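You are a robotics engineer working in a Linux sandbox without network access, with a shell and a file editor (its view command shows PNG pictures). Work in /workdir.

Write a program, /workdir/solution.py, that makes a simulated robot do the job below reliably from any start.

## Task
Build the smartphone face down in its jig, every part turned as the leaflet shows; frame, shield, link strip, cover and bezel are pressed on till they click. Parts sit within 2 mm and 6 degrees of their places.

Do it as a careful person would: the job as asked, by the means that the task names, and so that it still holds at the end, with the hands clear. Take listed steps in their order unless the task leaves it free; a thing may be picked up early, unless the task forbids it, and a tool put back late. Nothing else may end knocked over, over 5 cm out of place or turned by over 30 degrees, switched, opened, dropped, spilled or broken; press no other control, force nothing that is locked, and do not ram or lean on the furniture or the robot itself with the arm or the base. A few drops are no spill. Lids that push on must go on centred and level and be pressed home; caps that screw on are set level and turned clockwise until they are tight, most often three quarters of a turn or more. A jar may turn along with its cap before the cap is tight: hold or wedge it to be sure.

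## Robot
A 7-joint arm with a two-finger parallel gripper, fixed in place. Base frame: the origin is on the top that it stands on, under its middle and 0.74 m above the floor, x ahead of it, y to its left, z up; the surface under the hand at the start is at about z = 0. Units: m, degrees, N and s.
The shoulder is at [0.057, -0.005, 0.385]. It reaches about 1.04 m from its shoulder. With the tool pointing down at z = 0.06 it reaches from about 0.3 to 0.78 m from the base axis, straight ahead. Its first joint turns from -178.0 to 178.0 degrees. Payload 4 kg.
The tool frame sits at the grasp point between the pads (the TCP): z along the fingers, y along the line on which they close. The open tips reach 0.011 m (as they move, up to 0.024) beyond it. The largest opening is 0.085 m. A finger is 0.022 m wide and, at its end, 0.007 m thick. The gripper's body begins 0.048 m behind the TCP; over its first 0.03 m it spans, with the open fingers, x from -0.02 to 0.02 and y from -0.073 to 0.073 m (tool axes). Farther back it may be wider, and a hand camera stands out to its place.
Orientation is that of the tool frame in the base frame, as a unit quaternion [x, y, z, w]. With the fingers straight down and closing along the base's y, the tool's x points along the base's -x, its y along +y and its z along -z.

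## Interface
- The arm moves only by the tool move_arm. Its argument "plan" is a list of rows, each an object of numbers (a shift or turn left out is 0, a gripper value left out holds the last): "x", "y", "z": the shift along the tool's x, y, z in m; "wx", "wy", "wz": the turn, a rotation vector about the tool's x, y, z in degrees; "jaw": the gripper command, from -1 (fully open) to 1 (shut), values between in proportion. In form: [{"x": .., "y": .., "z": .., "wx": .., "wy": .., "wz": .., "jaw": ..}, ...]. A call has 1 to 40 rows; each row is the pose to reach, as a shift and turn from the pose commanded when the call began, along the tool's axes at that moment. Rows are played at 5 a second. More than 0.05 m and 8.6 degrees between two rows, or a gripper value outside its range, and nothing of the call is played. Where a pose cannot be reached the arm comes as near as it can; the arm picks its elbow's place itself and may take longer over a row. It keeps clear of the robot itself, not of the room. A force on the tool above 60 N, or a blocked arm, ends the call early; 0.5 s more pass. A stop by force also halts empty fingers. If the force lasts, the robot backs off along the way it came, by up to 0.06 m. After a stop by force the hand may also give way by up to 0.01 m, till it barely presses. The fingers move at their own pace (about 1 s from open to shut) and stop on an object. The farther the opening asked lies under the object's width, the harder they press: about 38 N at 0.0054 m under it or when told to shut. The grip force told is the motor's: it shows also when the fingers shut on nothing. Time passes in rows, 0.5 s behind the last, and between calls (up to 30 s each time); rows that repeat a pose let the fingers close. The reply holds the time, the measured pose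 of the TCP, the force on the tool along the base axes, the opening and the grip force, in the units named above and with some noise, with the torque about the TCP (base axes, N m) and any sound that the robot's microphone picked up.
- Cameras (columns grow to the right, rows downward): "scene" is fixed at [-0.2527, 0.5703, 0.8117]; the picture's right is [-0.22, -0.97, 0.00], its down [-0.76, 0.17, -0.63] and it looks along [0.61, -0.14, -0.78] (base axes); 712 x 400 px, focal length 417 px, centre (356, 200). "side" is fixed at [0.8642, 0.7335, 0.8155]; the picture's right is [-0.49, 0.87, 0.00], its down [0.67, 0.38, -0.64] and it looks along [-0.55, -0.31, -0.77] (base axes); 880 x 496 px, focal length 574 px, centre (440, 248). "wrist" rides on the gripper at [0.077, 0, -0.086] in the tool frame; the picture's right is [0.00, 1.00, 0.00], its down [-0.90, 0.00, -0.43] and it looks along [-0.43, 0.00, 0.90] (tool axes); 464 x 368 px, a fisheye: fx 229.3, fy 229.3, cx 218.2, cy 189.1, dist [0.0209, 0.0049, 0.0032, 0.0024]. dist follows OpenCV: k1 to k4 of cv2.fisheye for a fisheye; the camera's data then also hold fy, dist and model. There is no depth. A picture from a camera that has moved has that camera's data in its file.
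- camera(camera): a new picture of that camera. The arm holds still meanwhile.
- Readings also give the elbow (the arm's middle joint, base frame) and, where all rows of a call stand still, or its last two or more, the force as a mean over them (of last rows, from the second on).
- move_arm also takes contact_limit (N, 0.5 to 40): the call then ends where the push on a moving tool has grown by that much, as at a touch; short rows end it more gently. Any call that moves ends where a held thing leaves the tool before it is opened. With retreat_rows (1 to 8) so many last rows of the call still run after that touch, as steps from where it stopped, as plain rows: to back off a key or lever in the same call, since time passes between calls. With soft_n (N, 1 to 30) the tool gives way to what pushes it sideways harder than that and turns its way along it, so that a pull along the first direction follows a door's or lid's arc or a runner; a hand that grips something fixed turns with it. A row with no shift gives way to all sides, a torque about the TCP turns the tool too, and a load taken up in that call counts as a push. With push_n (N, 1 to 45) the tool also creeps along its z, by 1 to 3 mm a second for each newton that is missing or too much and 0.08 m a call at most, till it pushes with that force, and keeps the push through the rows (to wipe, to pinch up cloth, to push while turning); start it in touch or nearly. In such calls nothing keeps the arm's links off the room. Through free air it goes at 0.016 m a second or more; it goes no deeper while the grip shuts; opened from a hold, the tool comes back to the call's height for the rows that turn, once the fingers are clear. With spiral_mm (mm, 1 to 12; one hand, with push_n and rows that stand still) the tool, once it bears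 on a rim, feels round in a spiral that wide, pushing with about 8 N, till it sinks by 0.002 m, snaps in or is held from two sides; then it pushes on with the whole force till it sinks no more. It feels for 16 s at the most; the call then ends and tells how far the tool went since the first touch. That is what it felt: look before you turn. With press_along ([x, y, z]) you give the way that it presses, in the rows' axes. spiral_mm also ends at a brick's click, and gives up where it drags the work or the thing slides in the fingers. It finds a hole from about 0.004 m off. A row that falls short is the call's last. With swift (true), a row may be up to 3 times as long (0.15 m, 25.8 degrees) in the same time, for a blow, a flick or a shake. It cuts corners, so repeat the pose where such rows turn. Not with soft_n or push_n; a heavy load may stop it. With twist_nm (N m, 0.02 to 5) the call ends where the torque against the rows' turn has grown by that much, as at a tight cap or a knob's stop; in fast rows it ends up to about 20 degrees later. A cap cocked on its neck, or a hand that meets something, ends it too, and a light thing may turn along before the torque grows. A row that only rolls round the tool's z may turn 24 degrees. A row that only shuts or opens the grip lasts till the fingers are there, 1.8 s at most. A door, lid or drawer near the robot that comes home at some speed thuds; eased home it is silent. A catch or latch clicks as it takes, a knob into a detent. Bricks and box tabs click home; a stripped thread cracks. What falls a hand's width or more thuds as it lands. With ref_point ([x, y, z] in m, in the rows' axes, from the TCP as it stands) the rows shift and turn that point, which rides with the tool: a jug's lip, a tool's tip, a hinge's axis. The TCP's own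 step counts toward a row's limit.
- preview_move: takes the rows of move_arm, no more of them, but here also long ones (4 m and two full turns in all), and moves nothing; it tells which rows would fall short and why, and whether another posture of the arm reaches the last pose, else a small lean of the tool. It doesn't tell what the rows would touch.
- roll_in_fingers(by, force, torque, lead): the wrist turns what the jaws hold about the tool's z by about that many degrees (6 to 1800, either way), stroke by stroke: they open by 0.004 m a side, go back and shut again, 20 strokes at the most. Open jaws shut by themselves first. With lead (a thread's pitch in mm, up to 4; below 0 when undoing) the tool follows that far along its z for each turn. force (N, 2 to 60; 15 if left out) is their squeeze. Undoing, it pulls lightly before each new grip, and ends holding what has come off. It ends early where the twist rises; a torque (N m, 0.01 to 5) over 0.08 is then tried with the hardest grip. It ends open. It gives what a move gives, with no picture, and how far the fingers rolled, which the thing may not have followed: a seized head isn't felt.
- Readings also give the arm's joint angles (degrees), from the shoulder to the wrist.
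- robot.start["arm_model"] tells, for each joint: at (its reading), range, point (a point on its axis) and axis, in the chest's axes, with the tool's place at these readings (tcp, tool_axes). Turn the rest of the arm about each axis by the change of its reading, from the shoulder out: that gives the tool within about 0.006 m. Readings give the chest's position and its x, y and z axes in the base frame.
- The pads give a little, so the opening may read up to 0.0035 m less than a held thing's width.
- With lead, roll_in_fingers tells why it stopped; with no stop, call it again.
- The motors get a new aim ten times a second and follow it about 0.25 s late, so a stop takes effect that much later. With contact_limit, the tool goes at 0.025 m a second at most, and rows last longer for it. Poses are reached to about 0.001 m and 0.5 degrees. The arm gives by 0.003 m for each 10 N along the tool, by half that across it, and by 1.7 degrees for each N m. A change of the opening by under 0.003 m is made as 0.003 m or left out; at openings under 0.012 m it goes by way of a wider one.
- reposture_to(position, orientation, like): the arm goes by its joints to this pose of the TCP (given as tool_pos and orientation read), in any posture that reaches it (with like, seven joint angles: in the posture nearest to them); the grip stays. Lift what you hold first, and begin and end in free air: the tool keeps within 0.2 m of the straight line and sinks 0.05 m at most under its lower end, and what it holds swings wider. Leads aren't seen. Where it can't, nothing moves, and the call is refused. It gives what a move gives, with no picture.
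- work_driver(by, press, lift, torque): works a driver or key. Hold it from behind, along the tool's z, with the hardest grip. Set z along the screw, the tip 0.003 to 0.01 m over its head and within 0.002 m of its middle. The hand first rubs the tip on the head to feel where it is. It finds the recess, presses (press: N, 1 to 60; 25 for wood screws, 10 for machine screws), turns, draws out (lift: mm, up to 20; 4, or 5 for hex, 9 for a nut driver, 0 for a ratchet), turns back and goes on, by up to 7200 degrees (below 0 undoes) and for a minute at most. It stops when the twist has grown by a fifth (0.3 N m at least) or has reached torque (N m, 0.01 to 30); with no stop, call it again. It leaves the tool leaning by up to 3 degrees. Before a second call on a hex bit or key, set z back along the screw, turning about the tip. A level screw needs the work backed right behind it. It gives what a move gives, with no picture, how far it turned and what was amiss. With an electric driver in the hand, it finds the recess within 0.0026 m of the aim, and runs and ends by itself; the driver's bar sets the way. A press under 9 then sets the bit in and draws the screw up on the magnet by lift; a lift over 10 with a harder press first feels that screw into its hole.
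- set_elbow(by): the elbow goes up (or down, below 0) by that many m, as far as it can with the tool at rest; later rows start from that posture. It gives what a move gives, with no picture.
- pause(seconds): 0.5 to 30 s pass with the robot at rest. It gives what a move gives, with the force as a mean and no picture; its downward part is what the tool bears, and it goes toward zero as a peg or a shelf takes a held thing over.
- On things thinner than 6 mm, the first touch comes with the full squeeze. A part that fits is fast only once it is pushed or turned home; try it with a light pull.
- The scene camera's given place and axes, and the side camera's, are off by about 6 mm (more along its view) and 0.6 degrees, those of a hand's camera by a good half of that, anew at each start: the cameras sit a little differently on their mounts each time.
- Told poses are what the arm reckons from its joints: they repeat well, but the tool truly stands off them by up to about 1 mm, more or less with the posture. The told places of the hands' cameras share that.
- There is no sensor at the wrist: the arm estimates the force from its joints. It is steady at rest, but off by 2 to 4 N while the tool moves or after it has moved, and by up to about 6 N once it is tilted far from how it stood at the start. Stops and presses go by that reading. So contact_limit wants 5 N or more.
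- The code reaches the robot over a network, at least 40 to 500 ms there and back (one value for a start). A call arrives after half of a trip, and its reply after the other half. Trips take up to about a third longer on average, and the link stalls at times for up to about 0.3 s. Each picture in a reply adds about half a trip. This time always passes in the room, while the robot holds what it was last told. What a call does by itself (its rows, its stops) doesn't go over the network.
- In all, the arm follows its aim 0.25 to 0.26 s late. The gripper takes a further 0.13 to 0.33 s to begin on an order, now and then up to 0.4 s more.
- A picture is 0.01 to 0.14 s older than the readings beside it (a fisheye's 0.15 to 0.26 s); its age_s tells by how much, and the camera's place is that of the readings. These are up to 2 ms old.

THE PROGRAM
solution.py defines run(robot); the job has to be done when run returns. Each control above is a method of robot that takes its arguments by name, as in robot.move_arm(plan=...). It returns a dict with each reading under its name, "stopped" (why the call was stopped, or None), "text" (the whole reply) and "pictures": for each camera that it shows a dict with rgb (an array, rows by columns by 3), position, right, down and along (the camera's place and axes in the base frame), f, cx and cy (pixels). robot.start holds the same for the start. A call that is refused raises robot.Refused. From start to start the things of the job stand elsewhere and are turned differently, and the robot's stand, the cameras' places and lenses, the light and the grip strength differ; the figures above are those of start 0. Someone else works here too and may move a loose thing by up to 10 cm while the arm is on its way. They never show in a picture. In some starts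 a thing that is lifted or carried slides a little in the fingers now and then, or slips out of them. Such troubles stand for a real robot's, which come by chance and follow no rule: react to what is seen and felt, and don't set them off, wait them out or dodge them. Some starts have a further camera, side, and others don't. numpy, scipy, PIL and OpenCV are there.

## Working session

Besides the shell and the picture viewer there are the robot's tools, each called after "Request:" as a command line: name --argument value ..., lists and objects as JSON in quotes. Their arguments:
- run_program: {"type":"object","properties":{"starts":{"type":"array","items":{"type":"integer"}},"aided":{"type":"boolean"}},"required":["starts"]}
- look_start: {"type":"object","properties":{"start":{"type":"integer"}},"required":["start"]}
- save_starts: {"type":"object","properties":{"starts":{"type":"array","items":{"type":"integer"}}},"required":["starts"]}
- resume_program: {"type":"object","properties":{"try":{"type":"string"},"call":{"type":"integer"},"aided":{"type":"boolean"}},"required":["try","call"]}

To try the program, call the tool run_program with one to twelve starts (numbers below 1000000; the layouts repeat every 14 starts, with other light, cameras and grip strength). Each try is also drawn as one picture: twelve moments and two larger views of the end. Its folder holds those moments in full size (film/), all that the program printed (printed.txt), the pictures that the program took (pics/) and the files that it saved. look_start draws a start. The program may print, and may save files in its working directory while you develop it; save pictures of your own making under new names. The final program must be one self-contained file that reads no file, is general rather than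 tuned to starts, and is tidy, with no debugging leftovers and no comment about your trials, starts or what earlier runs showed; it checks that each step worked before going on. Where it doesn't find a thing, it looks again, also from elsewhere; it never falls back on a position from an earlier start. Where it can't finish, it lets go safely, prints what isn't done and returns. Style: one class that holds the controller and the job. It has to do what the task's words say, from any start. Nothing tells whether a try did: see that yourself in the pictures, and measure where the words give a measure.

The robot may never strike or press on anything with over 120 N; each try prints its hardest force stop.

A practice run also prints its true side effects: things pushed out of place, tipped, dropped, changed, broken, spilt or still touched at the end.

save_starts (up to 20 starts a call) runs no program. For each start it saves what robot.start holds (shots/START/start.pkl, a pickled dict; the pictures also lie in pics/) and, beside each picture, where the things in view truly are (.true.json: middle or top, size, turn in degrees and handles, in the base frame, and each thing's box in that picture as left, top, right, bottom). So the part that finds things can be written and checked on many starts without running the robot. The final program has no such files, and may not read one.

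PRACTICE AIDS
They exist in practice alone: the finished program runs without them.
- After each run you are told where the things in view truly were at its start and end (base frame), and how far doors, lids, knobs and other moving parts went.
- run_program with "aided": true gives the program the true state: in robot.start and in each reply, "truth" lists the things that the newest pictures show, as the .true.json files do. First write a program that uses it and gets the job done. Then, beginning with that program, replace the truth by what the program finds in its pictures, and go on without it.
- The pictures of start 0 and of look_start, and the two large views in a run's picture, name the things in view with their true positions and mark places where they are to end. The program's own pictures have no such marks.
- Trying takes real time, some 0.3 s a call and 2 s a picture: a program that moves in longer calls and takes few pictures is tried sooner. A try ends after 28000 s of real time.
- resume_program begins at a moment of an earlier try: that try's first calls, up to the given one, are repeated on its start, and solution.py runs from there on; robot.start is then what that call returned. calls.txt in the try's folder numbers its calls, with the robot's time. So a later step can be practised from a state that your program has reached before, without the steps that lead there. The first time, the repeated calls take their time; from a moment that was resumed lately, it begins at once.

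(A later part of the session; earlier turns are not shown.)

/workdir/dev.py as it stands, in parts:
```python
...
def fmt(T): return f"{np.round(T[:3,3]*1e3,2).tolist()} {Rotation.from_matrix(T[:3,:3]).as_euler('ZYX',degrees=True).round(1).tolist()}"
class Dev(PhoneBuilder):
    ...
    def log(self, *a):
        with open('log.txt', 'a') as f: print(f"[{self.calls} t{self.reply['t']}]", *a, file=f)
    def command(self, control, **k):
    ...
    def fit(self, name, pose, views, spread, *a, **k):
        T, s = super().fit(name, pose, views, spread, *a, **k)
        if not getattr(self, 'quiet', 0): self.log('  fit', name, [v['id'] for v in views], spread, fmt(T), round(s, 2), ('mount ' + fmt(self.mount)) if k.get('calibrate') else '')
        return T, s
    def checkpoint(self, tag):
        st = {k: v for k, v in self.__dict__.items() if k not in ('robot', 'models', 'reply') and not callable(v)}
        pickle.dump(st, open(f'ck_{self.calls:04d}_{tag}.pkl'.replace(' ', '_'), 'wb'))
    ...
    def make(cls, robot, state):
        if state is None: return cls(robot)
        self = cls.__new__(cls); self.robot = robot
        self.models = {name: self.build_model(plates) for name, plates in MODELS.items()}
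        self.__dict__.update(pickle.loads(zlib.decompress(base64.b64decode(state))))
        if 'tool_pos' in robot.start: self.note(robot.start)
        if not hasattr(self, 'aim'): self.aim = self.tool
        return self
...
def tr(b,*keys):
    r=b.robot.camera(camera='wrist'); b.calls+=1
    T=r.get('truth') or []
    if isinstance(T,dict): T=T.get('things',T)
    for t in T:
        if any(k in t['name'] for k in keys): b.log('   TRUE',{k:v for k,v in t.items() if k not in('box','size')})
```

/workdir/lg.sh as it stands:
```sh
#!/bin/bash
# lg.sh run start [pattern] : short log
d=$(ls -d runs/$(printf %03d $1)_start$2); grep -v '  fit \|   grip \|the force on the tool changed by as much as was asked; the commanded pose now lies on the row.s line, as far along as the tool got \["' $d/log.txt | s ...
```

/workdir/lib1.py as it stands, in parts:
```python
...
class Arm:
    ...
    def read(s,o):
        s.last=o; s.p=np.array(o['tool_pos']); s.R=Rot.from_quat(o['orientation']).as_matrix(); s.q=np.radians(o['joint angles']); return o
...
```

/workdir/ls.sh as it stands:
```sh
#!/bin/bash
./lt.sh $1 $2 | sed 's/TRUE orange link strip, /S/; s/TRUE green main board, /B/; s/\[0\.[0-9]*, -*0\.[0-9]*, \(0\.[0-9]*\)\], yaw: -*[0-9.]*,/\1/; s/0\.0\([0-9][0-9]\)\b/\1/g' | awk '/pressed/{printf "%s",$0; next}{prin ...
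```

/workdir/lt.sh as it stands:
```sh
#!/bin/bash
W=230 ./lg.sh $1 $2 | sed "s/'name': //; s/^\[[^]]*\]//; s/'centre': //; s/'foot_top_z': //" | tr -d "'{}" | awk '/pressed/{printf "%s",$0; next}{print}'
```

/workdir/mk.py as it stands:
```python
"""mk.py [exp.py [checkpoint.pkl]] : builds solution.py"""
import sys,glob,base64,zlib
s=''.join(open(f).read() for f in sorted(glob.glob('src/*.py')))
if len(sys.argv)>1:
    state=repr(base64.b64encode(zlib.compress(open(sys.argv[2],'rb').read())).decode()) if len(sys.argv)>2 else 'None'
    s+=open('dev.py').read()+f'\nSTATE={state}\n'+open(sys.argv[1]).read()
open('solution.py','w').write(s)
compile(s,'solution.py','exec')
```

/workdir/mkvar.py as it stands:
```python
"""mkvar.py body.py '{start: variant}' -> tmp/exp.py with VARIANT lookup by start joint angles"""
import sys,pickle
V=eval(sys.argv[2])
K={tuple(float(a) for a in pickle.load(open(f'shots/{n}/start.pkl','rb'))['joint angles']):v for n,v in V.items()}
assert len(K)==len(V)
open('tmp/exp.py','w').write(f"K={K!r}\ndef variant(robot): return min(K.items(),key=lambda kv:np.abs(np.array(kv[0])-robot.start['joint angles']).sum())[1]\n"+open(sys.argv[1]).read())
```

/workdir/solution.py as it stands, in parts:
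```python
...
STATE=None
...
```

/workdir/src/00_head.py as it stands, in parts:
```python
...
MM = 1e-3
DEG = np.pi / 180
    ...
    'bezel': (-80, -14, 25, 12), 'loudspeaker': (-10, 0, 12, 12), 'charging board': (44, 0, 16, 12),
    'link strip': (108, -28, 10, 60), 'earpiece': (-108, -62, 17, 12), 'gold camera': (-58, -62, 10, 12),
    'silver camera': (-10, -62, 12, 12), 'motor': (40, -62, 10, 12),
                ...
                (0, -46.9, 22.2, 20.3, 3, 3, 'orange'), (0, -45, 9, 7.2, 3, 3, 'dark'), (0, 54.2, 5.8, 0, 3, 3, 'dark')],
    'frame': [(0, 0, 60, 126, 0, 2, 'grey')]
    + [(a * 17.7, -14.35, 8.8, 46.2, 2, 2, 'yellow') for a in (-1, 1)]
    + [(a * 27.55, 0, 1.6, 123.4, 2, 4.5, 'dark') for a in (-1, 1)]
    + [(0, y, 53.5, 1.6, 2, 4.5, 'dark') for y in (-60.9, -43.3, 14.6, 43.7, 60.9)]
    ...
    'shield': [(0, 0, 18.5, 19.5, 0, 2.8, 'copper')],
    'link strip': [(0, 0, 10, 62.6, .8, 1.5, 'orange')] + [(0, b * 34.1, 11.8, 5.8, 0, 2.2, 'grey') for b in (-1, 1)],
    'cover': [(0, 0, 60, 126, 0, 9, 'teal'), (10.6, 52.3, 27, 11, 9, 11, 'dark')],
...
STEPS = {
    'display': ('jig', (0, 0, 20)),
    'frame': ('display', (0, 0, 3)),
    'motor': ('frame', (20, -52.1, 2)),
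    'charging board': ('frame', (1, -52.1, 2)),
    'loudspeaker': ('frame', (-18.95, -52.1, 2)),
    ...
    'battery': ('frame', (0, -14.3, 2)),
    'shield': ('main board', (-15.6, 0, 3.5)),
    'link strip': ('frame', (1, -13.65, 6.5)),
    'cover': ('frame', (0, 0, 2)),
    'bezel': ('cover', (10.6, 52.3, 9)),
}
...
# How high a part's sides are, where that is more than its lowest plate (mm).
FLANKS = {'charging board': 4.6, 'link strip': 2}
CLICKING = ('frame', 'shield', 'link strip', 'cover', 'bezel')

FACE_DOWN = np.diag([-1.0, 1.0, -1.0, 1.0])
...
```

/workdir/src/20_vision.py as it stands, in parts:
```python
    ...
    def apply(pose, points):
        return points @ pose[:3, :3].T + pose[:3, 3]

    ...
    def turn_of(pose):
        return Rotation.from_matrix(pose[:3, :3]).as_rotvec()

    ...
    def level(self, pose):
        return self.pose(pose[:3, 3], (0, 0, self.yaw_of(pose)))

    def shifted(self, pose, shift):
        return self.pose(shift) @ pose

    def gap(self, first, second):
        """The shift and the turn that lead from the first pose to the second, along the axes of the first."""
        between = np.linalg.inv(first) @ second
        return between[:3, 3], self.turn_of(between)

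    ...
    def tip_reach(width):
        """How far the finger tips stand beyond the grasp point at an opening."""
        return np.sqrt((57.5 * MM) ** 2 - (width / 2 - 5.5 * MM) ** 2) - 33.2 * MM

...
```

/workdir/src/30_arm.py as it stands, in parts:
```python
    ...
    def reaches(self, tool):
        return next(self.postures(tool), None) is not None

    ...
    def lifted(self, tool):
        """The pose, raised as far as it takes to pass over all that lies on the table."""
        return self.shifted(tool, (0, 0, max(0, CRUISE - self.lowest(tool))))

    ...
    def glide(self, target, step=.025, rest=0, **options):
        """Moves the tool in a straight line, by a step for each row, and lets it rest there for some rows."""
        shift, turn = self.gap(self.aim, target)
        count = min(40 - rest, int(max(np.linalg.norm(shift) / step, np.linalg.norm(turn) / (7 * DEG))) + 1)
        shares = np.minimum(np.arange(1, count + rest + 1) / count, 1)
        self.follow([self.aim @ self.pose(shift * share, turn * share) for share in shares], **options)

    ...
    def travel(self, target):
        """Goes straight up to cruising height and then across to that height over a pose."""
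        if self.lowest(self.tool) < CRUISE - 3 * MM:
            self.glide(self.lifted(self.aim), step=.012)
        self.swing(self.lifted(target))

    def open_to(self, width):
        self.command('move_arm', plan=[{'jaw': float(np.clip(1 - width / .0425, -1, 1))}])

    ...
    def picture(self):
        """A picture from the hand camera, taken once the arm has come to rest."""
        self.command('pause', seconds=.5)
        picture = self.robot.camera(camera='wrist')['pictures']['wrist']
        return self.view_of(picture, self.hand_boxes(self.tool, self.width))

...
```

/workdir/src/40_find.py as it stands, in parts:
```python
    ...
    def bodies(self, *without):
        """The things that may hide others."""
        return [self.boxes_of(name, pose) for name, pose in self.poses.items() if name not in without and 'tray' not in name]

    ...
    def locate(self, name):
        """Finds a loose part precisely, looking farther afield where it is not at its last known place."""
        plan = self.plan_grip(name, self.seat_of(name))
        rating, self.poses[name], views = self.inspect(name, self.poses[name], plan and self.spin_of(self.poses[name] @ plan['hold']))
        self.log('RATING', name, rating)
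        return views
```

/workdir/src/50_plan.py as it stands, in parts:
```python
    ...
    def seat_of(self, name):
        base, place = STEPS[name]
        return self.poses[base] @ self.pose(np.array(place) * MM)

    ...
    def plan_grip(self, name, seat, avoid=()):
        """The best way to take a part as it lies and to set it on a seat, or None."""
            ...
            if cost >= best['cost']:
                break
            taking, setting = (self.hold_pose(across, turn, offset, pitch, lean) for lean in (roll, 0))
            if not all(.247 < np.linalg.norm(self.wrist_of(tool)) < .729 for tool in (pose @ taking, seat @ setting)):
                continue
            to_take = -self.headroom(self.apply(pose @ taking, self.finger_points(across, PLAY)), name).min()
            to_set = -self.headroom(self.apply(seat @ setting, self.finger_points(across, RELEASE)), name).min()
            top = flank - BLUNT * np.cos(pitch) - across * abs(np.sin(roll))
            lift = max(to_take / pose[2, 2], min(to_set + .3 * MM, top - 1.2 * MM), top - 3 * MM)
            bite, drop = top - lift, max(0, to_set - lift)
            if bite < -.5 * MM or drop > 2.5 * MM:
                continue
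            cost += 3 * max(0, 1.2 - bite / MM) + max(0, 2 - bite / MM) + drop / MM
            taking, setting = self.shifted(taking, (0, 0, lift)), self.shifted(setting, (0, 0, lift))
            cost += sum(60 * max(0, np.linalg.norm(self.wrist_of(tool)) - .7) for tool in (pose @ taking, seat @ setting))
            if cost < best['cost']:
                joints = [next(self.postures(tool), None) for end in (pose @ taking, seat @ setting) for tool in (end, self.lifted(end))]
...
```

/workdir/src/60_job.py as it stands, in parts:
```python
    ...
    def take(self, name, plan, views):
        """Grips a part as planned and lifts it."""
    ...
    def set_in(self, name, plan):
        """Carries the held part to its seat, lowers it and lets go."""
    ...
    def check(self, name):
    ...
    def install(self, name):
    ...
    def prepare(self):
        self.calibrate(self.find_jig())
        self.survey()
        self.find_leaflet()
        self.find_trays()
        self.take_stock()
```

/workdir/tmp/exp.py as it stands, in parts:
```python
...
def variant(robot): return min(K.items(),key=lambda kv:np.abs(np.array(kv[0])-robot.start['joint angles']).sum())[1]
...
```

```bash
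cd /workdir
python3 - <<'E'
import re
s=open('/workdir/src/00_head.py').read()
s=s.replace("'link strip': ('frame', (1, -13.65, 6.5)),","'link strip': ('main board', (1, -42.8, 4.8)),")
s=s.replace("'shield': ('main board', (-15.6, 0, 3.5)),","'shield': ('main board', (-15.6, 0, 4.7)),")
s=re.sub(r"\('frame', \(([^)]*), 2\)\)",r"('frame', (\1, 2.5))",s)
s=s.replace("[(0, 0, 60, 126, 0, 2, 'grey')]","[(0, 0, 60, 126, 0, 2.5, 'grey')]").replace("46.2, 2, 2, 'yellow'","46.2, 2.5, 2.5, 'yellow'").replace(", 2, 4.5, 'dark')",", 2.5, 5, 'dark')")
s=s.replace("(0, 0, 10, 62.6, .8, 1.5, 'orange')","(0, 0, 10, 62.6, 0, 1.5, 'orange')").replace("11.8, 5.8, 0, 2.2, 'grey'","11.8, 5.8, 0, 2.4, 'grey'")
s=s.replace("'bezel': ('cover', (10.6, 52.3, 9)),","'bezel': ('cover', (10.6, 52.3, 9.4)),")
open('/workdir/src/00_head.py','w').write(s)
E
cat > e_x5.py <<'E'
def two(b,ax,ay,bx,by,force,roll,close=0):
    F=b.poses['main board']
    A=b.apply(F,np.array([ax,ay,7.5])*MM); B=b.apply(F,np.array([bx,by,7.5])*MM)
    d=B-A; w=np.linalg.norm(d)-.007; b.open_to(w); u=d/np.linalg.norm(d)
    yaw=np.arctan2(d[1],d[0])+np.pi/2
    tools=[b.pose((A+B)/2+(0,0,b.tip_reach(w)),(0,0,yaw+t))@FACE_DOWN for t in (0,np.pi)]
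    tool=min((t for t in tools if b.reaches(t)),key=lambda t:np.linalg.norm(b.gap(b.tool,t)[1]))
    axis=np.cross(u,(0,0,1))
    def at(roll,dz): return b.pose(A+(0,0,dz*MM),axis*roll*DEG)@b.pose(-A)@tool
    b.travel(at(roll,0)); b.glide(at(roll,3),step=.008,rest=2); b.picture(); n0=b.snaps
    side=np.zeros(3); m0=np.array(b.reply['moment'])
    for dz in range(0,34,2):
        b.glide(b.shifted(at(roll,-dz),side),step=1.5*MM,rest=3)
        r=np.dot(b.turn_of(b.tool@np.linalg.inv(tool)),axis)/DEG
        err=at(r,0)[:3,3]-b.tool[:3,3]; side=side+np.clip(.5*err*(1,1,0),-MM,MM)
        b.log('pressed',dz,'roll',round(r,1),np.round(-err@F[:3,:3]*1e3,1),round(b.width*1e3,1),b.reply['gripper_force'],(b.force@F[:3,:3]).round(0),'M',round(float((b.reply['moment']-m0)@axis),2),b.snaps-n0); tr(b,'strip','main board')
        if b.force[2]>force or b.snaps>n0 or err[2]>.009 or b.reply['stopped']: break
    b.picture()
    b.glide(b.shifted(b.aim,(0,0,(dz+4)*MM)),step=3*MM); tr(b,'strip','main board')
    b.glide(b.lifted(b.aim),step=.008)
    return b.snaps>n0
def run(robot):
    b=Dev.make(robot,STATE)
    mode,args=variant(robot)
    b.log('PARTS',mode,args)
    try:
        b.quiet=1; b.prepare(); b.quiet=0
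        if mode=='stand':
            b.locate('main board'); b.poses['main board'][2,3]=b.table+.011
            b.done=['main board']
            def track(views):
                pose,share=b.fit('main board',b.poses['main board'],views,(1,1,.1,.1,.1,1),(3,2,2),b.bodies('main board'))
                if share>.4: b.poses['main board']=pose
            b.track_phone=track
            parts=['shield']
        else: parts=['display','frame','charging board','main board','battery','shield']
        for n in parts:
            b.log('=====',n); b.install(n)
        name='link strip'; b.log('=====',name)
        views=b.locate(name); plan=b.plan_grip(name,b.seat_of(name))
        b.log('PLAN', name, {k: np.round(v, 4) for k, v in plan.items() if k != 'hold'})
        b.take(name,plan,views); b.set_in(name,plan); b.check(name); b.command('pause',seconds=.5); b.checkpoint(name)
        for a in args:
            b.log('TWO',a)
            if two(b,*a): break
        b.check(name)
    except Exception: traceback.print_exc()
E
python3 mkvar.py e_x5.py "{0:('stand',[(-10,6,-3,-42.8,50,0)]),12:('stand',[(-10,6,-3,-42.8,50,0)]),4:('stand',[(-10,6,-3,-35,50,0)]),14:('stand',[(-10,7,-3,-39,50,1)]),26:('stand',[(-10,7,-3,-28,50,0)]),34:('phone',[(-10,7,-3,-39,50,1),(-10,7,-3,-39,50,2.5)]),48:('phone',[(-10,7,-3,-34,50,1.5),(-10,7,-3,-42,50,1.5)])}" && python3 mk.py tmp/exp.py
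```

```text
(no output)
```

Request:
run_program --starts '[0,12,4,14,26,34,48]' --aided true

```text
start 0: the program ran to its end; ended at 262 s after 347 calls; force stops 0; side effects: none; picture: runs/029_start0/film.png
truly, at the start (base frame, m): display panel middle [0.196, 0.511, 0.007], turned -97.0 degrees; black loudspeaker middle [0.11, 0.375, 0.014], turned 180.0 degrees; blue charging board middle [0.056, 0.375, 0.013], turned 180.0 degrees; vibration motor middle [0.06, 0.437, 0.014], turned 180.0 degrees; green main board middle [0.105, 0.313, 0.014], turned 180.0 degrees; white earpiece middle [0.208, 0.437, 0.014], turned 180.0 degrees; gold camera middle [0.158, 0.437, 0.014], turned 180.0 degrees; silver camera middle [0.11, 0.437, 0.015], turned 180.0 degrees; flat phone battery middle [0.395, 0.505, 0.002], turned -87.0 degrees; phone frame middle [0.586, 0.417, 0.014], turned 108.0 degrees; copper shield middle [0.032, 0.313, 0.012], turned 180.0 degrees; orange link strip middle [-0.008, 0.403, 0.012], turned 180.0 degrees; teal phone cover middle [0.668, 0.354, 0.009], turned -176.0 degrees; camera bezel middle [0.18, 0.389, 0.013], turned 180.0 degrees; smartphone leaflet middle [0.384, 0.065, 0.133], turned -166.0 degrees; blue parts tray middle [0.576, 0.348, 0.006], turned -176.0 degrees
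truly, at the end (base frame, m): display panel middle [0.196, 0.511, 0.007], turned -97.0 degrees; black loudspeaker middle [0.11, 0.375, 0.014], turned -180.0 degrees; blue charging board middle [0.056, 0.375, 0.013], turned 180.0 degrees; vibration motor middle [0.06, 0.437, 0.014], turned 180.0 degrees; green main board middle [0.105, 0.316, 0.014], turned -179.0 degrees; white earpiece middle [0.208, 0.437, 0.014], turned 180.0 degrees; gold camera middle [0.158, 0.437, 0.014], turned -180.0 degrees; silver camera middle [0.11, 0.437, 0.015], turned 180.0 degrees; flat phone battery middle [0.395, 0.505, 0.002], turned -87.0 degrees; phone frame middle [0.586, 0.417, 0.014], turned 108.0 degrees; copper shield middle [0.121, 0.316, 0.017], turned -178.0 degrees; orange link strip middle [-0.013, 0.402, 0.012], turned -178.0 degrees; teal phone cover middle [0.668, 0.354, 0.009], turned -176.0 degrees; camera bezel middle [0.18, 0.389, 0.013], turned 180.0 degrees; blue parts tray middle [0.1, 0.375, 0.007], turned 180.0 degrees; phone jig middle [0.34, 0.355, 0.013], turned 180.0 degrees
Traceback (most recent call last):
  File "solution.py", line 1142, in run
    b.take(name,plan,views); b.set_in(name,plan); b.check(name); b.command('pause',seconds=.5); b.checkpoint(name)
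    ~~~~~~^^^^^^^^^^^^^^^^^
  File "solution.py", line 923, in take
    raise Trouble(f'the fingers missed the {name}')
<run_path>.Trouble: the fingers missed the link strip

start 12: the program ran to its end; ended at 241 s after 132 calls; force stops 0; side effects: sp link is still touched; picture: runs/029_start12/film.png
truly, at the start (base frame, m): display panel middle [0.629, 0.308, 0.013], turned 178.0 degrees; black loudspeaker middle [0.251, 0.324, 0.014], turned 178.0 degrees; blue charging board middle [0.197, 0.326, 0.013], turned 178.0 degrees; vibration motor middle [0.203, 0.388, 0.014], turned 178.0 degrees; green main board middle [0.244, 0.262, 0.014], turned 178.0 degrees; white earpiece middle [0.351, 0.383, 0.014], turned 178.0 degrees; gold camera middle [0.301, 0.384, 0.014], turned 178.0 degrees; silver camera middle [0.253, 0.386, 0.015], turned 178.0 degrees; flat phone battery middle [0.579, 0.466, 0.002], turned -73.0 degrees; phone frame middle [0.727, 0.363, 0.013], turned 129.0 degrees; copper shield middle [0.171, 0.264, 0.012], turned 178.0 degrees; orange link strip middle [0.134, 0.356, 0.012], turned 178.0 degrees; teal phone cover middle [0.814, 0.299, 0.009], turned 177.0 degrees; camera bezel middle [0.322, 0.336, 0.013], turned 178.0 degrees; blue parts tray middle [0.241, 0.324, 0.007], turned 178.0 degrees; phone jig middle [0.49, 0.305, 0.013], turned 180.0 degrees
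truly, at the end (base frame, m): display panel middle [0.629, 0.308, 0.013], turned 178.0 degrees; black loudspeaker middle [0.251, 0.324, 0.014], turned 178.0 degrees; blue charging board middle [0.197, 0.326, 0.013], turned 178.0 degrees; vibration motor middle [0.203, 0.388, 0.014], turned 178.0 degrees; green main board middle [0.246, 0.263, 0.014], turned 179.0 degrees; white earpiece middle [0.351, 0.383, 0.014], turned 178.0 degrees; gold camera middle [0.301, 0.384, 0.014], turned 178.0 degrees; silver camera middle [0.253, 0.386, 0.015], turned 178.0 degrees; flat phone battery middle [0.579, 0.466, 0.002], turned -73.0 degrees; phone frame middle [0.727, 0.363, 0.013], turned 129.0 degrees; copper shield middle [0.261, 0.263, 0.017], turned 179.0 degrees; orange link strip middle [0.139, 0.355, 0.012], turned 175.0 degrees; teal phone cover middle [0.814, 0.299, 0.009], turned 177.0 degrees; camera bezel middle [0.322, 0.336, 0.013], turned 178.0 degrees; blue parts tray middle [0.242, 0.324, 0.007], turned 178.0 degrees; phone jig middle [0.49, 0.305, 0.013], turned 180.0 degrees
Traceback (most recent call last):
  File "solution.py", line 1142, in run
    b.take(name,plan,views); b.set_in(name,plan); b.check(name); b.command('pause',seconds=.5); b.checkpoint(name)
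    ~~~~~~^^^^^^^^^^^^^^^^^
  File "solution.py", line 923, in take
    raise Trouble(f'the fingers missed the {name}')
<run_path>.Trouble: the fingers missed the link strip

start 4: the program ran to its end; ended at 291 s after 198 calls; force stops 0; side effects: none; picture: runs/029_start4/film.png
truly, at the start (base frame, m): display panel middle [0.765, -0.184, 0.009], turned -54.0 degrees; black loudspeaker middle [0.414, 0.046, 0.014], turned 135.0 degrees; blue charging board middle [0.375, 0.084, 0.013], turned 135.0 degrees; vibration motor middle [0.422, 0.125, 0.014], turned 135.0 degrees; green main board middle [0.366, 0.006, 0.014], turned 135.0 degrees; white earpiece middle [0.527, 0.021, 0.014], turned 135.0 degrees; gold camera middle [0.491, 0.056, 0.014], turned 135.0 degrees; silver camera middle [0.457, 0.09, 0.015], turned 135.0 degrees; flat phone battery middle [0.579, 0.072, 0.008], turned -175.0 degrees; phone frame middle [0.726, -0.366, 0.013], turned 101.0 degrees; copper shield middle [0.315, 0.057, 0.012], turned 135.0 degrees; orange link strip middle [0.35, 0.149, 0.012], turned 135.0 degrees; teal phone cover middle [0.809, -0.419, 0.009], turned 134.0 degrees; camera bezel middle [0.473, 0.006, 0.013], turned 135.0 degrees; phone jig middle [0.562, -0.131, 0.013], turned 135.0 degrees; smartphone leaflet middle [0.332, -0.275, 0.133], turned 143.0 degrees
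truly, at the end (base frame, m): display panel middle [0.765, -0.184, 0.009], turned -54.0 degrees; black loudspeaker middle [0.412, 0.045, 0.014], turned 134.0 degrees; blue charging board middle [0.376, 0.084, 0.013], turned 135.0 degrees; vibration motor middle [0.422, 0.125, 0.014], turned 135.0 degrees; green main board middle [0.363, 0.007, 0.014], turned 133.0 degrees; white earpiece middle [0.527, 0.021, 0.014], turned 135.0 degrees; gold camera middle [0.492, 0.056, 0.014], turned 135.0 degrees; silver camera middle [0.458, 0.09, 0.015], turned 135.0 degrees; flat phone battery middle [0.579, 0.072, 0.008], turned -175.0 degrees; phone frame middle [0.726, -0.366, 0.013], turned 101.0 degrees; copper shield middle [0.374, -0.004, 0.017], turned 135.0 degrees; orange link strip middle [0.394, 0.038, 0.018], turned 133.0 degrees; teal phone cover middle [0.809, -0.419, 0.009], turned 134.0 degrees; camera bezel middle [0.473, 0.006, 0.013], turned 135.0 degrees; blue parts tray middle [0.407, 0.053, 0.007], turned 135.0 degrees; phone jig middle [0.562, -0.131, 0.013], turned 135.0 degrees

start 14: the program ran to its end; ended at 250 s after 195 calls; force stops 0; side effects: sp link is still touched; picture: runs/029_start14/film.png
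truly, at the start (base frame, m): display panel middle [0.196, 0.511, 0.007], turned -97.0 degrees; black loudspeaker middle [0.11, 0.375, 0.014], turned 180.0 degrees; blue charging board middle [0.056, 0.375, 0.013], turned 180.0 degrees; vibration motor middle [0.06, 0.437, 0.014], turned 180.0 degrees; green main board middle [0.105, 0.313, 0.014], turned 180.0 degrees; white earpiece middle [0.208, 0.437, 0.014], turned 180.0 degrees; gold camera middle [0.158, 0.437, 0.014], turned 180.0 degrees; silver camera middle [0.11, 0.437, 0.015], turned 180.0 degrees; flat phone battery middle [0.395, 0.505, 0.002], turned -87.0 degrees; phone frame middle [0.586, 0.417, 0.014], turned 108.0 degrees; copper shield middle [0.032, 0.313, 0.012], turned 180.0 degrees; orange link strip middle [-0.008, 0.403, 0.012], turned 180.0 degrees; teal phone cover middle [0.668, 0.354, 0.009], turned -176.0 degrees; camera bezel middle [0.18, 0.389, 0.013], turned 180.0 degrees; phone jig middle [0.34, 0.355, 0.013], turned 180.0 degrees; blue parts tray middle [0.576, 0.348, 0.006], turned -176.0 degrees
truly, at the end (base frame, m): display panel middle [0.196, 0.511, 0.007], turned -97.0 degrees; black loudspeaker middle [0.11, 0.375, 0.014], turned -180.0 degrees; blue charging board middle [0.056, 0.375, 0.013], turned -180.0 degrees; vibration motor middle [0.06, 0.437, 0.014], turned -180.0 degrees; green main board middle [0.107, 0.313, 0.014], turned -178.0 degrees; white earpiece middle [0.208, 0.437, 0.014], turned -180.0 degrees; gold camera middle [0.158, 0.437, 0.014], turned -180.0 degrees; silver camera middle [0.11, 0.437, 0.015], turned -180.0 degrees; flat phone battery middle [0.395, 0.505, 0.002], turned -87.0 degrees; phone frame middle [0.586, 0.417, 0.014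], turned 108.0 degrees; copper shield middle [0.122, 0.313, 0.017], turned -179.0 degrees; orange link strip middle [-0.007, 0.403, 0.014], turned -180.0 degrees; teal phone cover middle [0.668, 0.354, 0.009], turned -176.0 degrees; camera bezel middle [0.18, 0.389, 0.013], turned -180.0 degrees; blue parts tray middle [0.1, 0.375, 0.007], turned -180.0 degrees; phone jig middle [0.34, 0.355, 0.013], turned 180.0 degrees
Traceback (most recent call last):
  File "solution.py", line 1142, in run
    b.take(name,plan,views); b.set_in(name,plan); b.check(name); b.command('pause',seconds=.5); b.checkpoint(name)
    ~~~~~~^^^^^^^^^^^^^^^^^
  File "solution.py", line 923, in take
    raise Trouble(f'the fingers missed the {name}')
<run_path>.Trouble: the fingers missed the link strip

start 26: the program ran to its end; ended at 280 s after 139 calls; force stops 0; side effects: none; picture: runs/029_start26/film.png
truly, at the start (base frame, m): display panel middle [0.629, 0.308, 0.013], turned 178.0 degrees; black loudspeaker middle [0.251, 0.324, 0.014], turned 178.0 degrees; blue charging board middle [0.197, 0.326, 0.013], turned 178.0 degrees; vibration motor middle [0.203, 0.388, 0.014], turned 178.0 degrees; green main board middle [0.244, 0.262, 0.014], turned 178.0 degrees; white earpiece middle [0.351, 0.383, 0.014], turned 178.0 degrees; gold camera middle [0.301, 0.384, 0.014], turned 178.0 degrees; silver camera middle [0.253, 0.386, 0.015], turned 178.0 degrees; flat phone battery middle [0.579, 0.466, 0.002], turned -73.0 degrees; phone frame middle [0.727, 0.363, 0.013], turned 129.0 degrees; copper shield middle [0.171, 0.264, 0.012], turned 178.0 degrees; orange link strip middle [0.134, 0.356, 0.012], turned 178.0 degrees; teal phone cover middle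 [0.814, 0.299, 0.009], turned 177.0 degrees; camera bezel middle [0.322, 0.336, 0.013], turned 178.0 degrees; smartphone leaflet middle [0.426, 0.054, 0.133], turned 173.0 degrees
truly, at the end (base frame, m): display panel middle [0.629, 0.308, 0.013], turned 178.0 degrees; black loudspeaker middle [0.251, 0.324, 0.014], turned 178.0 degrees; blue charging board middle [0.197, 0.325, 0.013], turned 178.0 degrees; vibration motor middle [0.202, 0.387, 0.014], turned 178.0 degrees; green main board middle [0.246, 0.262, 0.014], turned 178.0 degrees; white earpiece middle [0.35, 0.383, 0.014], turned 178.0 degrees; gold camera middle [0.3, 0.384, 0.014], turned 178.0 degrees; silver camera middle [0.252, 0.386, 0.015], turned 178.0 degrees; flat phone battery middle [0.579, 0.466, 0.002], turned -73.0 degrees; phone frame middle [0.727, 0.363, 0.013], turned 129.0 degrees; copper shield middle [0.261, 0.261, 0.017], turned 177.0 degrees; orange link strip middle [0.138, 0.355, 0.013], turned 177.0 degrees; teal phone cover middle [0.814, 0.299, 0.009], turned 177.0 degrees; camera bezel middle [0.321, 0.336, 0.013], turned 178.0 degrees; blue parts tray middle [0.241, 0.324, 0.007], turned 178.0 degrees; phone jig middle [0.49, 0.305, 0.013], turned -180.0 degrees
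Traceback (most recent call last):
  File "solution.py", line 1142, in run
    b.take(name,plan,views); b.set_in(name,plan); b.check(name); b.command('pause',seconds=.5); b.checkpoint(name)
    ~~~~~~^^^^^^^^^^^^^^^^^
  File "solution.py", line 923, in take
    raise Trouble(f'the fingers missed the {name}')
<run_path>.Trouble: the fingers missed the link strip

start 34: the program ran to its end; ended at 284 s after 217 calls; force stops 0; side effects: none; picture: runs/029_start34/film.png
truly, at the start (base frame, m): display panel middle [0.451, 0.46, 0.008], turned 61.0 degrees; black loudspeaker middle [0.151, 0.326, 0.014], turned 178.0 degrees; blue charging board middle [0.097, 0.327, 0.013], turned 178.0 degrees; vibration motor middle [0.103, 0.389, 0.014], turned 178.0 degrees; green main board middle [0.144, 0.264, 0.014], turned 178.0 degrees; white earpiece middle [0.251, 0.385, 0.014], turned 178.0 degrees; gold camera middle [0.201, 0.386, 0.014], turned 178.0 degrees; silver camera middle [0.153, 0.388, 0.015], turned 178.0 degrees; flat phone battery middle [0.347, 0.451, 0.002], turned 58.0 degrees; phone frame middle [0.599, 0.303, 0.013], turned 90.0 degrees; copper shield middle [0.203, 0.269, 0.009], turned 140.0 degrees; orange link strip middle [0.034, 0.357, 0.012], turned 178.0 degrees; teal phone cover middle [0.726, 0.336, 0.009], turned -178.0 degrees; camera bezel middle [0.221, 0.337, 0.013], turned 178.0 degrees; phone jig middle [0.39, 0.305, 0.013], turned 180.0 degrees; blue parts tray middle [0.634, 0.332, 0.006], turned -178.0 degrees
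truly, at the end (base frame, m): display panel middle [0.39, 0.305, 0.022], turned 180.0 degrees; black loudspeaker middle [0.151, 0.326, 0.014], turned 178.0 degrees; blue charging board middle [0.39, 0.357, 0.028], turned 180.0 degrees; vibration motor middle [0.103, 0.389, 0.014], turned 178.0 degrees; green main board middle [0.144, 0.264, 0.014], turned 178.0 degrees; white earpiece middle [0.251, 0.385, 0.014], turned 178.0 degrees; gold camera middle [0.201, 0.386, 0.014], turned 178.0 degrees; silver camera middle [0.153, 0.388, 0.015], turned 178.0 degrees; flat phone battery middle [0.347, 0.451, 0.002], turned 58.0 degrees; phone frame middle [0.39, 0.305, 0.026], turned 180.0 degrees; copper shield middle [0.203, 0.269, 0.009], turned 140.0 degrees; orange link strip middle [0.034, 0.357, 0.012], turned 178.0 degrees; teal phone cover middle [0.726, 0.336, 0.009], turned -178.0 degrees; camera bezel middle [0.221, 0.337, 0.013], turned 178.0 degrees; blue parts tray middle [0.141, 0.326, 0.007], turned 178.0 degrees; phone jig middle [0.39, 0.305, 0.013], turned -180.0 degrees
Traceback (most recent call last):
  File "solution.py", line 1138, in run
    b.log('=====',n); b.install(n)
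                      ~~~~~~~~~^^^
  File "solution.py", line 1034, in install
    self.take(name, plan, views)
    ~~~~~~~~~^^^^^^^^^^^^^^^^^^^
  File "solution.py", line 910, in take
    self.travel(self.poses[name] @ plan['hold'])
    ~~~~~~~~~~~^^^^^^^^^^^^^^^^^^^^^^^^^^^^^^^^^
  File "solution.py", line 605, in travel
    self.swing(self.lifted(target))
    ~~~~~~~~~~^^^^^^^^^^^^^^^^^^^^^
  File "solution.py", line 587, in swing
    self.swing(middle, splits - 1)
    ~~~~~~~~~~^^^^^^^^^^^^^^^^^^^^
  File "solution.py", line 587, in swing
    self.swing(middle, splits - 1)
    ~~~~~~~~~~^^^^^^^^^^^^^^^^^^^^
  File "solution.py", line 587, in swing
    self.swing(middle, splits - 1)
    ~~~~~~~~~~^^^^^^^^^^^^^^^^^^^^
  File "solution.py", line 599, in swing
    raise OutOfReach('the arm finds no way there')
<run_path>.OutOfReach: the arm finds no way there

start 48: the program ran to its end; ended at 612 s after 446 calls; force stops 1, the hardest at 60 N; side effects: none; picture: runs/029_start48/film.png
truly, at the start (base frame, m): display panel middle [0.451, 0.46, 0.008], turned 61.0 degrees; black loudspeaker middle [0.151, 0.326, 0.014], turned 178.0 degrees; blue charging board middle [0.097, 0.327, 0.013], turned 178.0 degrees; vibration motor middle [0.103, 0.389, 0.014], turned 178.0 degrees; green main board middle [0.144, 0.264, 0.014], turned 178.0 degrees; white earpiece middle [0.251, 0.385, 0.014], turned 178.0 degrees; gold camera middle [0.201, 0.386, 0.014], turned 178.0 degrees; silver camera middle [0.153, 0.388, 0.015], turned 178.0 degrees; flat phone battery middle [0.347, 0.451, 0.002], turned 58.0 degrees; phone frame middle [0.599, 0.303, 0.013], turned 90.0 degrees; copper shield middle [0.203, 0.269, 0.009], turned 140.0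 degrees; orange link strip middle [0.034, 0.357, 0.012], turned 178.0 degrees; teal phone cover middle [0.726, 0.336, 0.009], turned -178.0 degrees; camera bezel middle [0.221, 0.337, 0.013], turned 178.0 degrees; smartphone leaflet middle [0.391, 0.018, 0.133], turned 166.0 degrees; phone jig middle [0.39, 0.305, 0.013], turned 180.0 degrees
truly, at the end (base frame, m): display panel middle [0.39, 0.305, 0.022], turned -180.0 degrees; black loudspeaker middle [0.151, 0.326, 0.014], turned 178.0 degrees; blue charging board middle [0.389, 0.357, 0.028], turned 179.0 degrees; vibration motor middle [0.103, 0.389, 0.014], turned 178.0 degrees; green main board middle [0.389, 0.277, 0.029], turned 180.0 degrees; white earpiece middle [0.251, 0.385, 0.014], turned 178.0 degrees; gold camera middle [0.201, 0.386, 0.014], turned 178.0 degrees; silver camera middle [0.153, 0.388, 0.015], turned 178.0 degrees; flat phone battery middle [0.39, 0.32, 0.028], turned 180.0 degrees; phone frame middle [0.39, 0.305, 0.026], turned 180.0 degrees; copper shield middle [0.405, 0.277, 0.032], turned -179.0 degrees; orange link strip middle [0.388, 0.319, 0.033], turned 172.0 degrees; teal phone cover middle [0.726, 0.336, 0.009], turned -178.0 degrees; camera bezel middle [0.221, 0.337, 0.013], turned 178.0 degrees; phone jig middle [0.39, 0.305, 0.013], turned -180.0 degrees; blue parts tray middle [0.634, 0.332, 0.006], turned -178.0 degrees
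```

```bash
cd /workdir; for s in 0 12 4 14 26; do echo "#### $s"; ./ls.sh 29 $s | sed -n '/=====.*link/,$p' | grep -v 'RATING\|at grip\|closed\|above\|PLAN' | sed 's/pressed//; s/tilt: /t/g' ; done
```

```text
#### 0
  shield [0.38, 0.58, 1.86] [0.2, -0.2, -0.1] [-0.1 0.1 2.3] CHECK shield [-0.11, 0.05, -0.35] [1.1, -1.4, 2.6] 0.9823382717876498 0.9735462260246277 ===== link st
 ! move_arm stopped in row 1: the held thing left the tool; the commanded pose is now the measured one [stopped in row 1: the held thing left the tool; the commanded pose
  File "solution.py", line 923, in take
    raise Trouble(fthe fingers missed the name)
<run_path>.Trouble: the fingers missed the link strip
#### 12
  shield [0.95, -0.89, 0.57] [-0.0, -0.0, 0.2] [0.8 1.4 4.5] CHECK shield [0.15, 0.13, -0.44] [0.2, 0.2, 0.6] 0.960693857192581 0.8987637948989868 ===== link strip
 ! move_arm stopped in row 1: the held thing left the tool; the commanded pose is now the measured one [stopped in row 1: the held thing left the tool; the commanded pose
  File "solution.py", line 923, in take
    raise Trouble(fthe fingers missed the name)
<run_path>.Trouble: the fingers missed the link strip
#### 4
#### 14
  shield [-0.36, 0.81, 1.6] [-0.2, 0.1, -0.2] [1.3 1.8 3.8] CHECK shield [0.21, -0.06, 0.1] [-1.1, -0.8, 1.7] 0.9858876395542896 0.9209326100349426 ===== link stri
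  File "solution.py", line 923, in take
    raise Trouble(fthe fingers missed the name)
<run_path>.Trouble: the fingers missed the link strip
#### 26
  shield [0.51, 0.86, 1.89] [-0.0, 0.2, -0.2] [-1.4 1.6 1.8] CHECK shield [0.04, 0.15, -0.11] [-0.5, 0.8, -0.4] 0.9886542028863359 0.9210855555534363 ===== link st
  File "solution.py", line 923, in take
    raise Trouble(fthe fingers missed the name)
<run_path>.Trouble: the fingers missed the link strip
```

```bash
cd /workdir; sed -i 's/awk .*{print}. | cut/awk '"'"'\/pressed [0-9]\/{printf "%s",$0; next}{print}'"'"' | cut/' ls.sh; sed -i 's/\/pressed\/{printf/\/pressed [0-9]\/{printf/' lt.sh; for s in 0 12 14 26; do echo "#### $s"; ./lg.sh 29 $s | sed -n '/=====.*link/,$p' | head -7 | cut -c1-200; done; for s in 4 48; do echo "#### $s"; ./ls.sh 29 $s | sed -n '/=====.*link/,$p' | sed 's/pressed//; s/tilt: /t/g' ; done
```

```text
#### 0
[117 t230.3] ===== link strip
[123 t242.9] RATING link strip 0.6894385373076316
[123 t242.9] PLAN link strip {'cost': (10.6779), 'width': (0.01), 'bite': (-0.0004), 'drop': (0), 'way': ([ 90. , 0. , -50. , 0. , 0.9536])}
[132 t260.5] at grip [0.23, -0.24, -0.28] [0.1, 0.1, -0.0]
[133 t261.9] ! move_arm stopped in row 1: the held thing left the tool; the commanded pose is now the measured one ['stopped in row 1: the held thing left the tool; the commanded pose is now
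[133 t261.9] closed [-0.73, -0.24, 0.09] [0.1, 0.1, -0.0] 0.0029 0.1 [ 0.01 -3. -0.96]
  File "solution.py", line 923, in take
#### 12
[115 t207.7] ===== link strip
[121 t219.6] RATING link strip 0.7986655621124444
[121 t219.6] PLAN link strip {'cost': (10.6938), 'width': (0.01), 'bite': (-0.0004), 'drop': (0), 'way': ([ 90. , 0. , -50. , 0. , 0.9566])}
[130 t239.1] at grip [0.11, -0.03, 0.27] [-0.1, -0.1, 0.1]
[131 t241.2] ! move_arm stopped in row 1: the held thing left the tool; the commanded pose is now the measured one ['stopped in row 1: the held thing left the tool; the commanded pose is now
[131 t241.2] closed [-0.64, -0.19, -0.09] [-0.1, -0.1, 0.1] 0.0071 0.0 [-2.69 1.78 2.38]
  File "solution.py", line 923, in take
#### 14
[116 t222.7] ===== link strip
[122 t235.4] RATING link strip 0.7275213774502878
[122 t235.4] PLAN link strip {'cost': (6.3663), 'width': (0.01), 'bite': (-0.0002), 'drop': (0), 'way': ([90. , 5.634 , 0. , 0. , -0.1387])}
[129 t247.6] at grip [0.1, -0.02, -0.15] [-0.1, -0.0, 0.0]
[130 t249.6] closed [0.3, -0.32, -1.25] [-0.1, 0.2, 0.0] 0.0072 0.1 [0.27 0.29 2.55]
  File "solution.py", line 923, in take
    raise Trouble(f'the fingers missed the {name}')
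#### 26
[118 t252.2] ===== link strip
[124 t264.0] RATING link strip 0.7519902436434313
[124 t264.0] PLAN link strip {'cost': (6.7546), 'width': (0.01), 'bite': (-0.0003), 'drop': (0), 'way': ([ 9.00e+01, 0.00e+00, 0.00e+00, 0.00e+00, -2.05e-02])}
[131 t278.0] at grip [0.05, -0.07, 0.2] [-0.1, 0.0, 0.0]
[132 t280.2] closed [-0.14, 0.14, 0.3] [-0.3, 0.1, -0.1] 0.0083 0.5 [0.27 1.14 1.32]
  File "solution.py", line 923, in take
    raise Trouble(f'the fingers missed the {name}')
#### 4
 ===== link strip
 RATING link strip 0.8222301867286518
 PLAN link strip cost: (9.2237), width: (0.01), bite: (-0.0003), drop: (0.0005), way: ([ 2.7000e+02, 2.2536e+01, 1.0000e+01, 0.0000e+00, -1.0200e-02])
 at grip [-0.09, 0.12, -0.82] [0.0, -0.0, -0.2]
 closed [0.05, 0.12, -0.8] [0.0, -0.0, -0.2] 0.0101 5.4 [ 0.91 -1.52 -1.32]
 above 0.002148680623421372 [0.42, -0.09, 3.07] [-0.2, -0.0, -0.0]
 down [0.42, -0.37, 0.17] [-0.2, -0.0, -0.0] [ 0.32 -1.08 -0.23]
 CHECK link strip [0.2, 0.05, 0.5] [1.9, 1.2, -0.5] 0.973699553854 0.7344962615524087
 TWO (-10, 6, -3, -35, 50, 0)
  0 roll 0.1 [-0.1 -0. 0.4] 34.6 0.1 [ 0. -1. 0.] M -0.0 0 B14 t0, [11, 17] S18 t0, [17, 0.02]
  2 roll -0.1 [-0.2 -0.1 0.2] 34.9 0.5 [ 1. -1. 4.] M -0.07 0 B14 t0, [11, 17] S18 t2, [16, 21]
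  4 roll -0.1 [-0.6 -0.2 -0.4] 34.9 1.1 [ 1. -0. 9.] M -0.15 0 B14 t0, [11, 17] S18 t2, [15, 0.02]
  6 roll -0.2 [-0.6 -0.2 -0.6] 35.3 1.7 [ 0. -1. 12.] M -0.22 0 B14 t1, [0.01, 17] S18 t1, [15, 0.02]
  8 roll -0.2 [-0.6 -0.4 -0.9] 36.0 3.5 [ 0. 1. 17.] M -0.28 0 B14 t1, [0.01, 17] S17 t1, [15, 19]
  10 roll 0.0 [-0.5 -0.8 -1.4] 36.4 4.7 [-1. 0. 22.] M -0.24 0 B14 t1, [0.01, 17] S17 t1, [15, 19]
  12 roll 0.1 [-0.2 -1.1 -1.5] 36.7 6.0 [-0. 0. 24.] M -0.22 0 B14 t1, [0.01, 17] S17 t1, [15, 19]
  14 roll -0.0 [-0.5 -1.1 -1.7] 37.4 7.0 [ 0. -0. 29.] M -0.1 0 B14 t1, [0.01, 17] S17 t1, [15, 19]
  16 roll 0.2 [-0.4 -1. -2.2] 38.5 9.1 [ 1. -1. 33.] M -0.08 0 B14 t1, [0.01, 17] S17 t1, [15, 19]
  18 roll 0.3 [-0.4 -1. -2.5] 38.9 10.5 [ 0. -1. 38.] M -0.01 0 B14 t1, [0.01, 17] S17 t1, [15, 19]
  20 roll 0.6 [-0.6 -1. -2.8] 39.6 12.3 [ 1. -1. 44.] M 0.17 0 B14 t1, [0.01, 17] S17 t1, [15, 19]
  22 roll 0.8 [-0.8 -1. -3. ] 39.6 12.2 [ 1. -1. 46.] M 0.23 0 B14 t1, [0.01, 17] S17 t1, [15, 19]
  24 roll 0.9 [-0.8 -1. -3. ] 40.0 13.5 [ 0. 0. 51.] M 0.28 0 B13 t1, [0.01, 17] S17 t1, [15, 18]
 B14 t0, [11, 17]
 S18 t0, [17, 19]
 CHECK link strip [0.74, 2.93, -0.64] [0.6, -4.2, -2.9] 0.31075554933586275 0.5034881917216988
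#### 48
 ===== link strip
 RATING link strip 0.7630000970544922
 PLAN link strip cost: (4.651), width: (0.01), bite: (0.0012), drop: (0.0017), way: ([90. , 22.536 , 10. , 0. , -1.4291])
 at grip [-0.29, -0.05, -0.17] [0.2, 0.1, -0.0]
 closed [-0.29, 0.05, -0.17] [0.2, 0.1, -0.0] 0.01 5.5 [-1.14 2.03 -1.22]
 above 0.002377756754676197 [-0.08, 0.19, 3.06] [0.0, -0.1, -0.1]
 down [0.12, 0.31, 1.05] [0.0, -0.1, -0.1] [1.89 0.8 1.41]
 CHECK link strip [-0.24, 0.37, 2.13] [1.0, 1.5, -2.2] 0.9033140061956166 0.5329017016796769
 TWO (-10, 7, -3, -34, 50, 1.5)
  0 roll 1.5 [ 0.2 -0.2 0.6] 34.5 0.0 [-1. -1. 2.] M 0.0 0 B29 t0, [26, 32] S33 t0, [32, 34]
  2 roll 1.4 [ 0.1 -0.4 -0.4] 34.8 0.6 [ 0. -0. 4.] M 0.01 0 B29 t0, [25, 32] S33 t0, [31, 34]
  4 roll 1.3 [-0. -0.5 -0.8] 34.8 1.1 [ 1. -0. 7.] M -0.06 0 B28 t1, [25, 32] S33 t1, [31, 34]
  6 roll 1.2 [-0.4 0.7 -1.5] 35.2 2.1 [ 2. 1. 10.] M 0.01 0 B28 t1, [25, 32] S33 t2, [0.03, 35]
  8 roll 1.2 [-0.5 -0.1 -1.7] 35.2 2.2 [ 2. 3. 13.] M -0.01 0 B28 t0, [25, 32] S33 t2, [0.03, 35]
  10 roll 1.2 [-0.6 0.1 -2.1] 36.0 4.1 [ 3. 3. 17.] M -0.01 0 B28 t0, [25, 31] S32 t2, [0.03, 35]
  12 roll 1.2 [-0.6 -0. -2.2] 36.0 5.0 [ 3. 5. 21.] M -0.06 0 B28 t0, [25, 31] S32 t2, [0.03, 35]
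  14 roll 1.1 [-0.7 -0. -2.3] 36.5 6.3 [ 4. 6. 25.] M -0.1 0 B28 t0, [25, 31] S32 t2, [0.03, 34]
  16 roll 1.1 [-0.7 0.1 -2.5] 36.7 6.3 [ 4. 6. 28.] M -0.09 0 B28 t0, [25, 31] S32 t2, [0.03, 34]
  18 roll 1.2 [-0.6 0. -2.7] 36.7 7.6 [ 3. 7. 31.] M -0.13 0 B28 t0, [25, 31] S32 t2, [29, 34]
  20 roll 1.2 [-0.6 0.3 -3.2] 37.2 8.9 [ 4. 8. 36.] M -0.12 0 B28 t0, [24, 31] S32 t1, [29, 34]
 ! move_arm stopped in row 5: the force on the tool passed its limit at 60 N (the readings are from after the stop); the commanded pose is now the measured one [stopped i
  22 roll 1.0 [-0.6 0.8 -2.9] 47.5 0.2 [ 5. 9. 42.] M -0.09 0 B29 t1, [26, 32] S32 t1, [31, 34]
 B29 t0, [26, 32]
 S33 t0, [32, 34]
 TWO (-10, 7, -3, -42, 50, 1.5)
  0 roll 1.4 [0.1 0.3 0.1] 42.8 0.7 [-0. -2. 1.] M 0.07 0 B29 t0, [26, 32] S33 t0, [32, 34]
  2 roll 1.3 [-0.5 0. -0.4] 43.2 0.7 [ 0. -1. 3.] M 0.15 0 B29 t0, [25, 32] S33 t0, [31, 34]
  4 roll 1.2 [-0.6 -0. -0.7] 43.2 0.8 [ 0. -1. 6.] M 0.12 0 B28 t1, [25, 32] S33 t1, [31, 34]
  6 roll 1.1 [-0.5 -0.3 -1.2] 43.5 2.0 [-0. 1. 10.] M 0.09 0 B28 t1, [25, 32] S33 t1, [31, 34]
  8 roll 1.0 [-0.7 -0.3 -1.4] 43.5 3.4 [ 0. 2. 14.] M 0.02 0 B28 t1, [25, 31] S32 t1, [31, 34]
  10 roll 1.0 [-0.8 -0. -1.6] 44.0 4.1 [-0. 3. 17.] M 0.19 0 B28 t0, [25, 31] S32 t1, [0.03, 34]
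  12 roll 0.9 [-0.9 0.3 -1.7] 44.5 5.1 [-0. 5. 21.] M 0.14 0 B28 t0, [25, 31] S32 t1, [0.03, 34]
  14 roll 0.9 [-1. 0.4 -2. ] 44.7 5.9 [ 0. 6. 25.] M 0.1 0 B28 t0, [25, 31] S32 t1, [0.03, 34]
  16 roll 0.8 [-1. 0.3 -2.1] 45.2 7.9 [ 1. 8. 30.] M 0.05 0 B28 t0, [25, 31] S32 t1, [0.03, 34]
  18 roll 0.9 [-1.2 0.5 -2.5] 45.2 8.2 [-0. 8. 31.] M 0.05 0 B28 t0, [24, 31] S32 t1, [0.03, 33]
  20 roll 0.9 [-0.9 0.3 -1.9] 45.2 10.4 [ 1. 10. 39.] M -0.2 0 B28 t0, [25, 32] S32 t2, [0.03, 35]
  22 roll 0.8 [-1. 0.3 -2. ] 45.5 11.4 [ 1. 10. 42.] M -0.25 0 B28 t0, [25, 32] S32 t2, [0.03, 35]
  24 roll 0.7 [-0.8 -0.1 -2.1] 46.0 12.8 [ 1. 12. 46.] M -0.18 0 B28 t0, [25, 32] S32 t2, [0.03, 35]
  26 roll 0.6 [-0.9 -0.3 -2.1] 46.5 13.5 [ 2. 13. 50.] M -0.28 0 B28 t0, [25, 32] S32 t2, [0.03, 35]
 B29 t0, [26, 32]
 S33 t0, [32, 34]
 CHECK link strip [0.74, -0.01, 1.94] [-2.1, -3.1, -1.5] 0.4373456888972755 0.4957245006493096
```

```bash
cd /workdir; python3 - <<'E'
s=open('/workdir/src/00_head.py').read()
s=s.replace("'link strip': (108, -28, 10, 60)","'link strip': (108, -28, 8, 60)").replace("'link strip': 2}\nCLICK","'link strip': 1.5}\nCLICK")
open('/workdir/src/00_head.py','w').write(s)
s=open('/workdir/src/50_plan.py').read()
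s=s.replace("top - 3 * MM)","top - min(3 * MM, flank + .4 * MM))")
open('/workdir/src/50_plan.py','w').write(s)
s=open('/workdir/e_x5.py').read()
a=s.index("        if mode=='stand':"); c=s.index("        for n in parts:")
s=s[:a]+"""        STEPS['loudspeaker']=('jig',(0,0,20)); STEPS['main board']=('jig',(0,29,20))
        b.install('loudspeaker' if mode=='stand' else 'main board')
        if mode=='stand': b.locate('main board'); b.poses['main board'][2,3]=b.table+.011; b.done.append('main board')
        def track(views):
            pose,share=b.fit('main board',b.poses['main board'],views,(1.5,1.5,.05,.1,.1,1.5),(4,3,2,2),b.bodies('main board'))
            if share>.4: b.poses['main board']=pose
        b.track_phone=track
        b.poses['main board']=b.level(b.poses['main board']); b.poses['main board'][2,3]=b.table+(.011 if mode=='stand' else .02)
        parts=['shield']
"""+s[c:]
s=s.replace("""b.log('PLAN', name, {k""","""b.log('PLAN', name, fmt(b.poses[name]), {k""")
open('/workdir/e_x5.py','w').write(s)
E
python3 mkvar.py e_x5.py "{0:('stand',[(-10,6,-3,-41,50,0)]),12:('pad',[(-10,6,-3,-41,50,0)]),4:('pad',[(-10,6,-3,-35,50,0)]),14:('pad',[(-10,7,-3,-44,50,1)]),26:('stand',[(-10,7,-3,-35,50,1)])}" && python3 mk.py tmp/exp.py
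```

```text
(no output)
```

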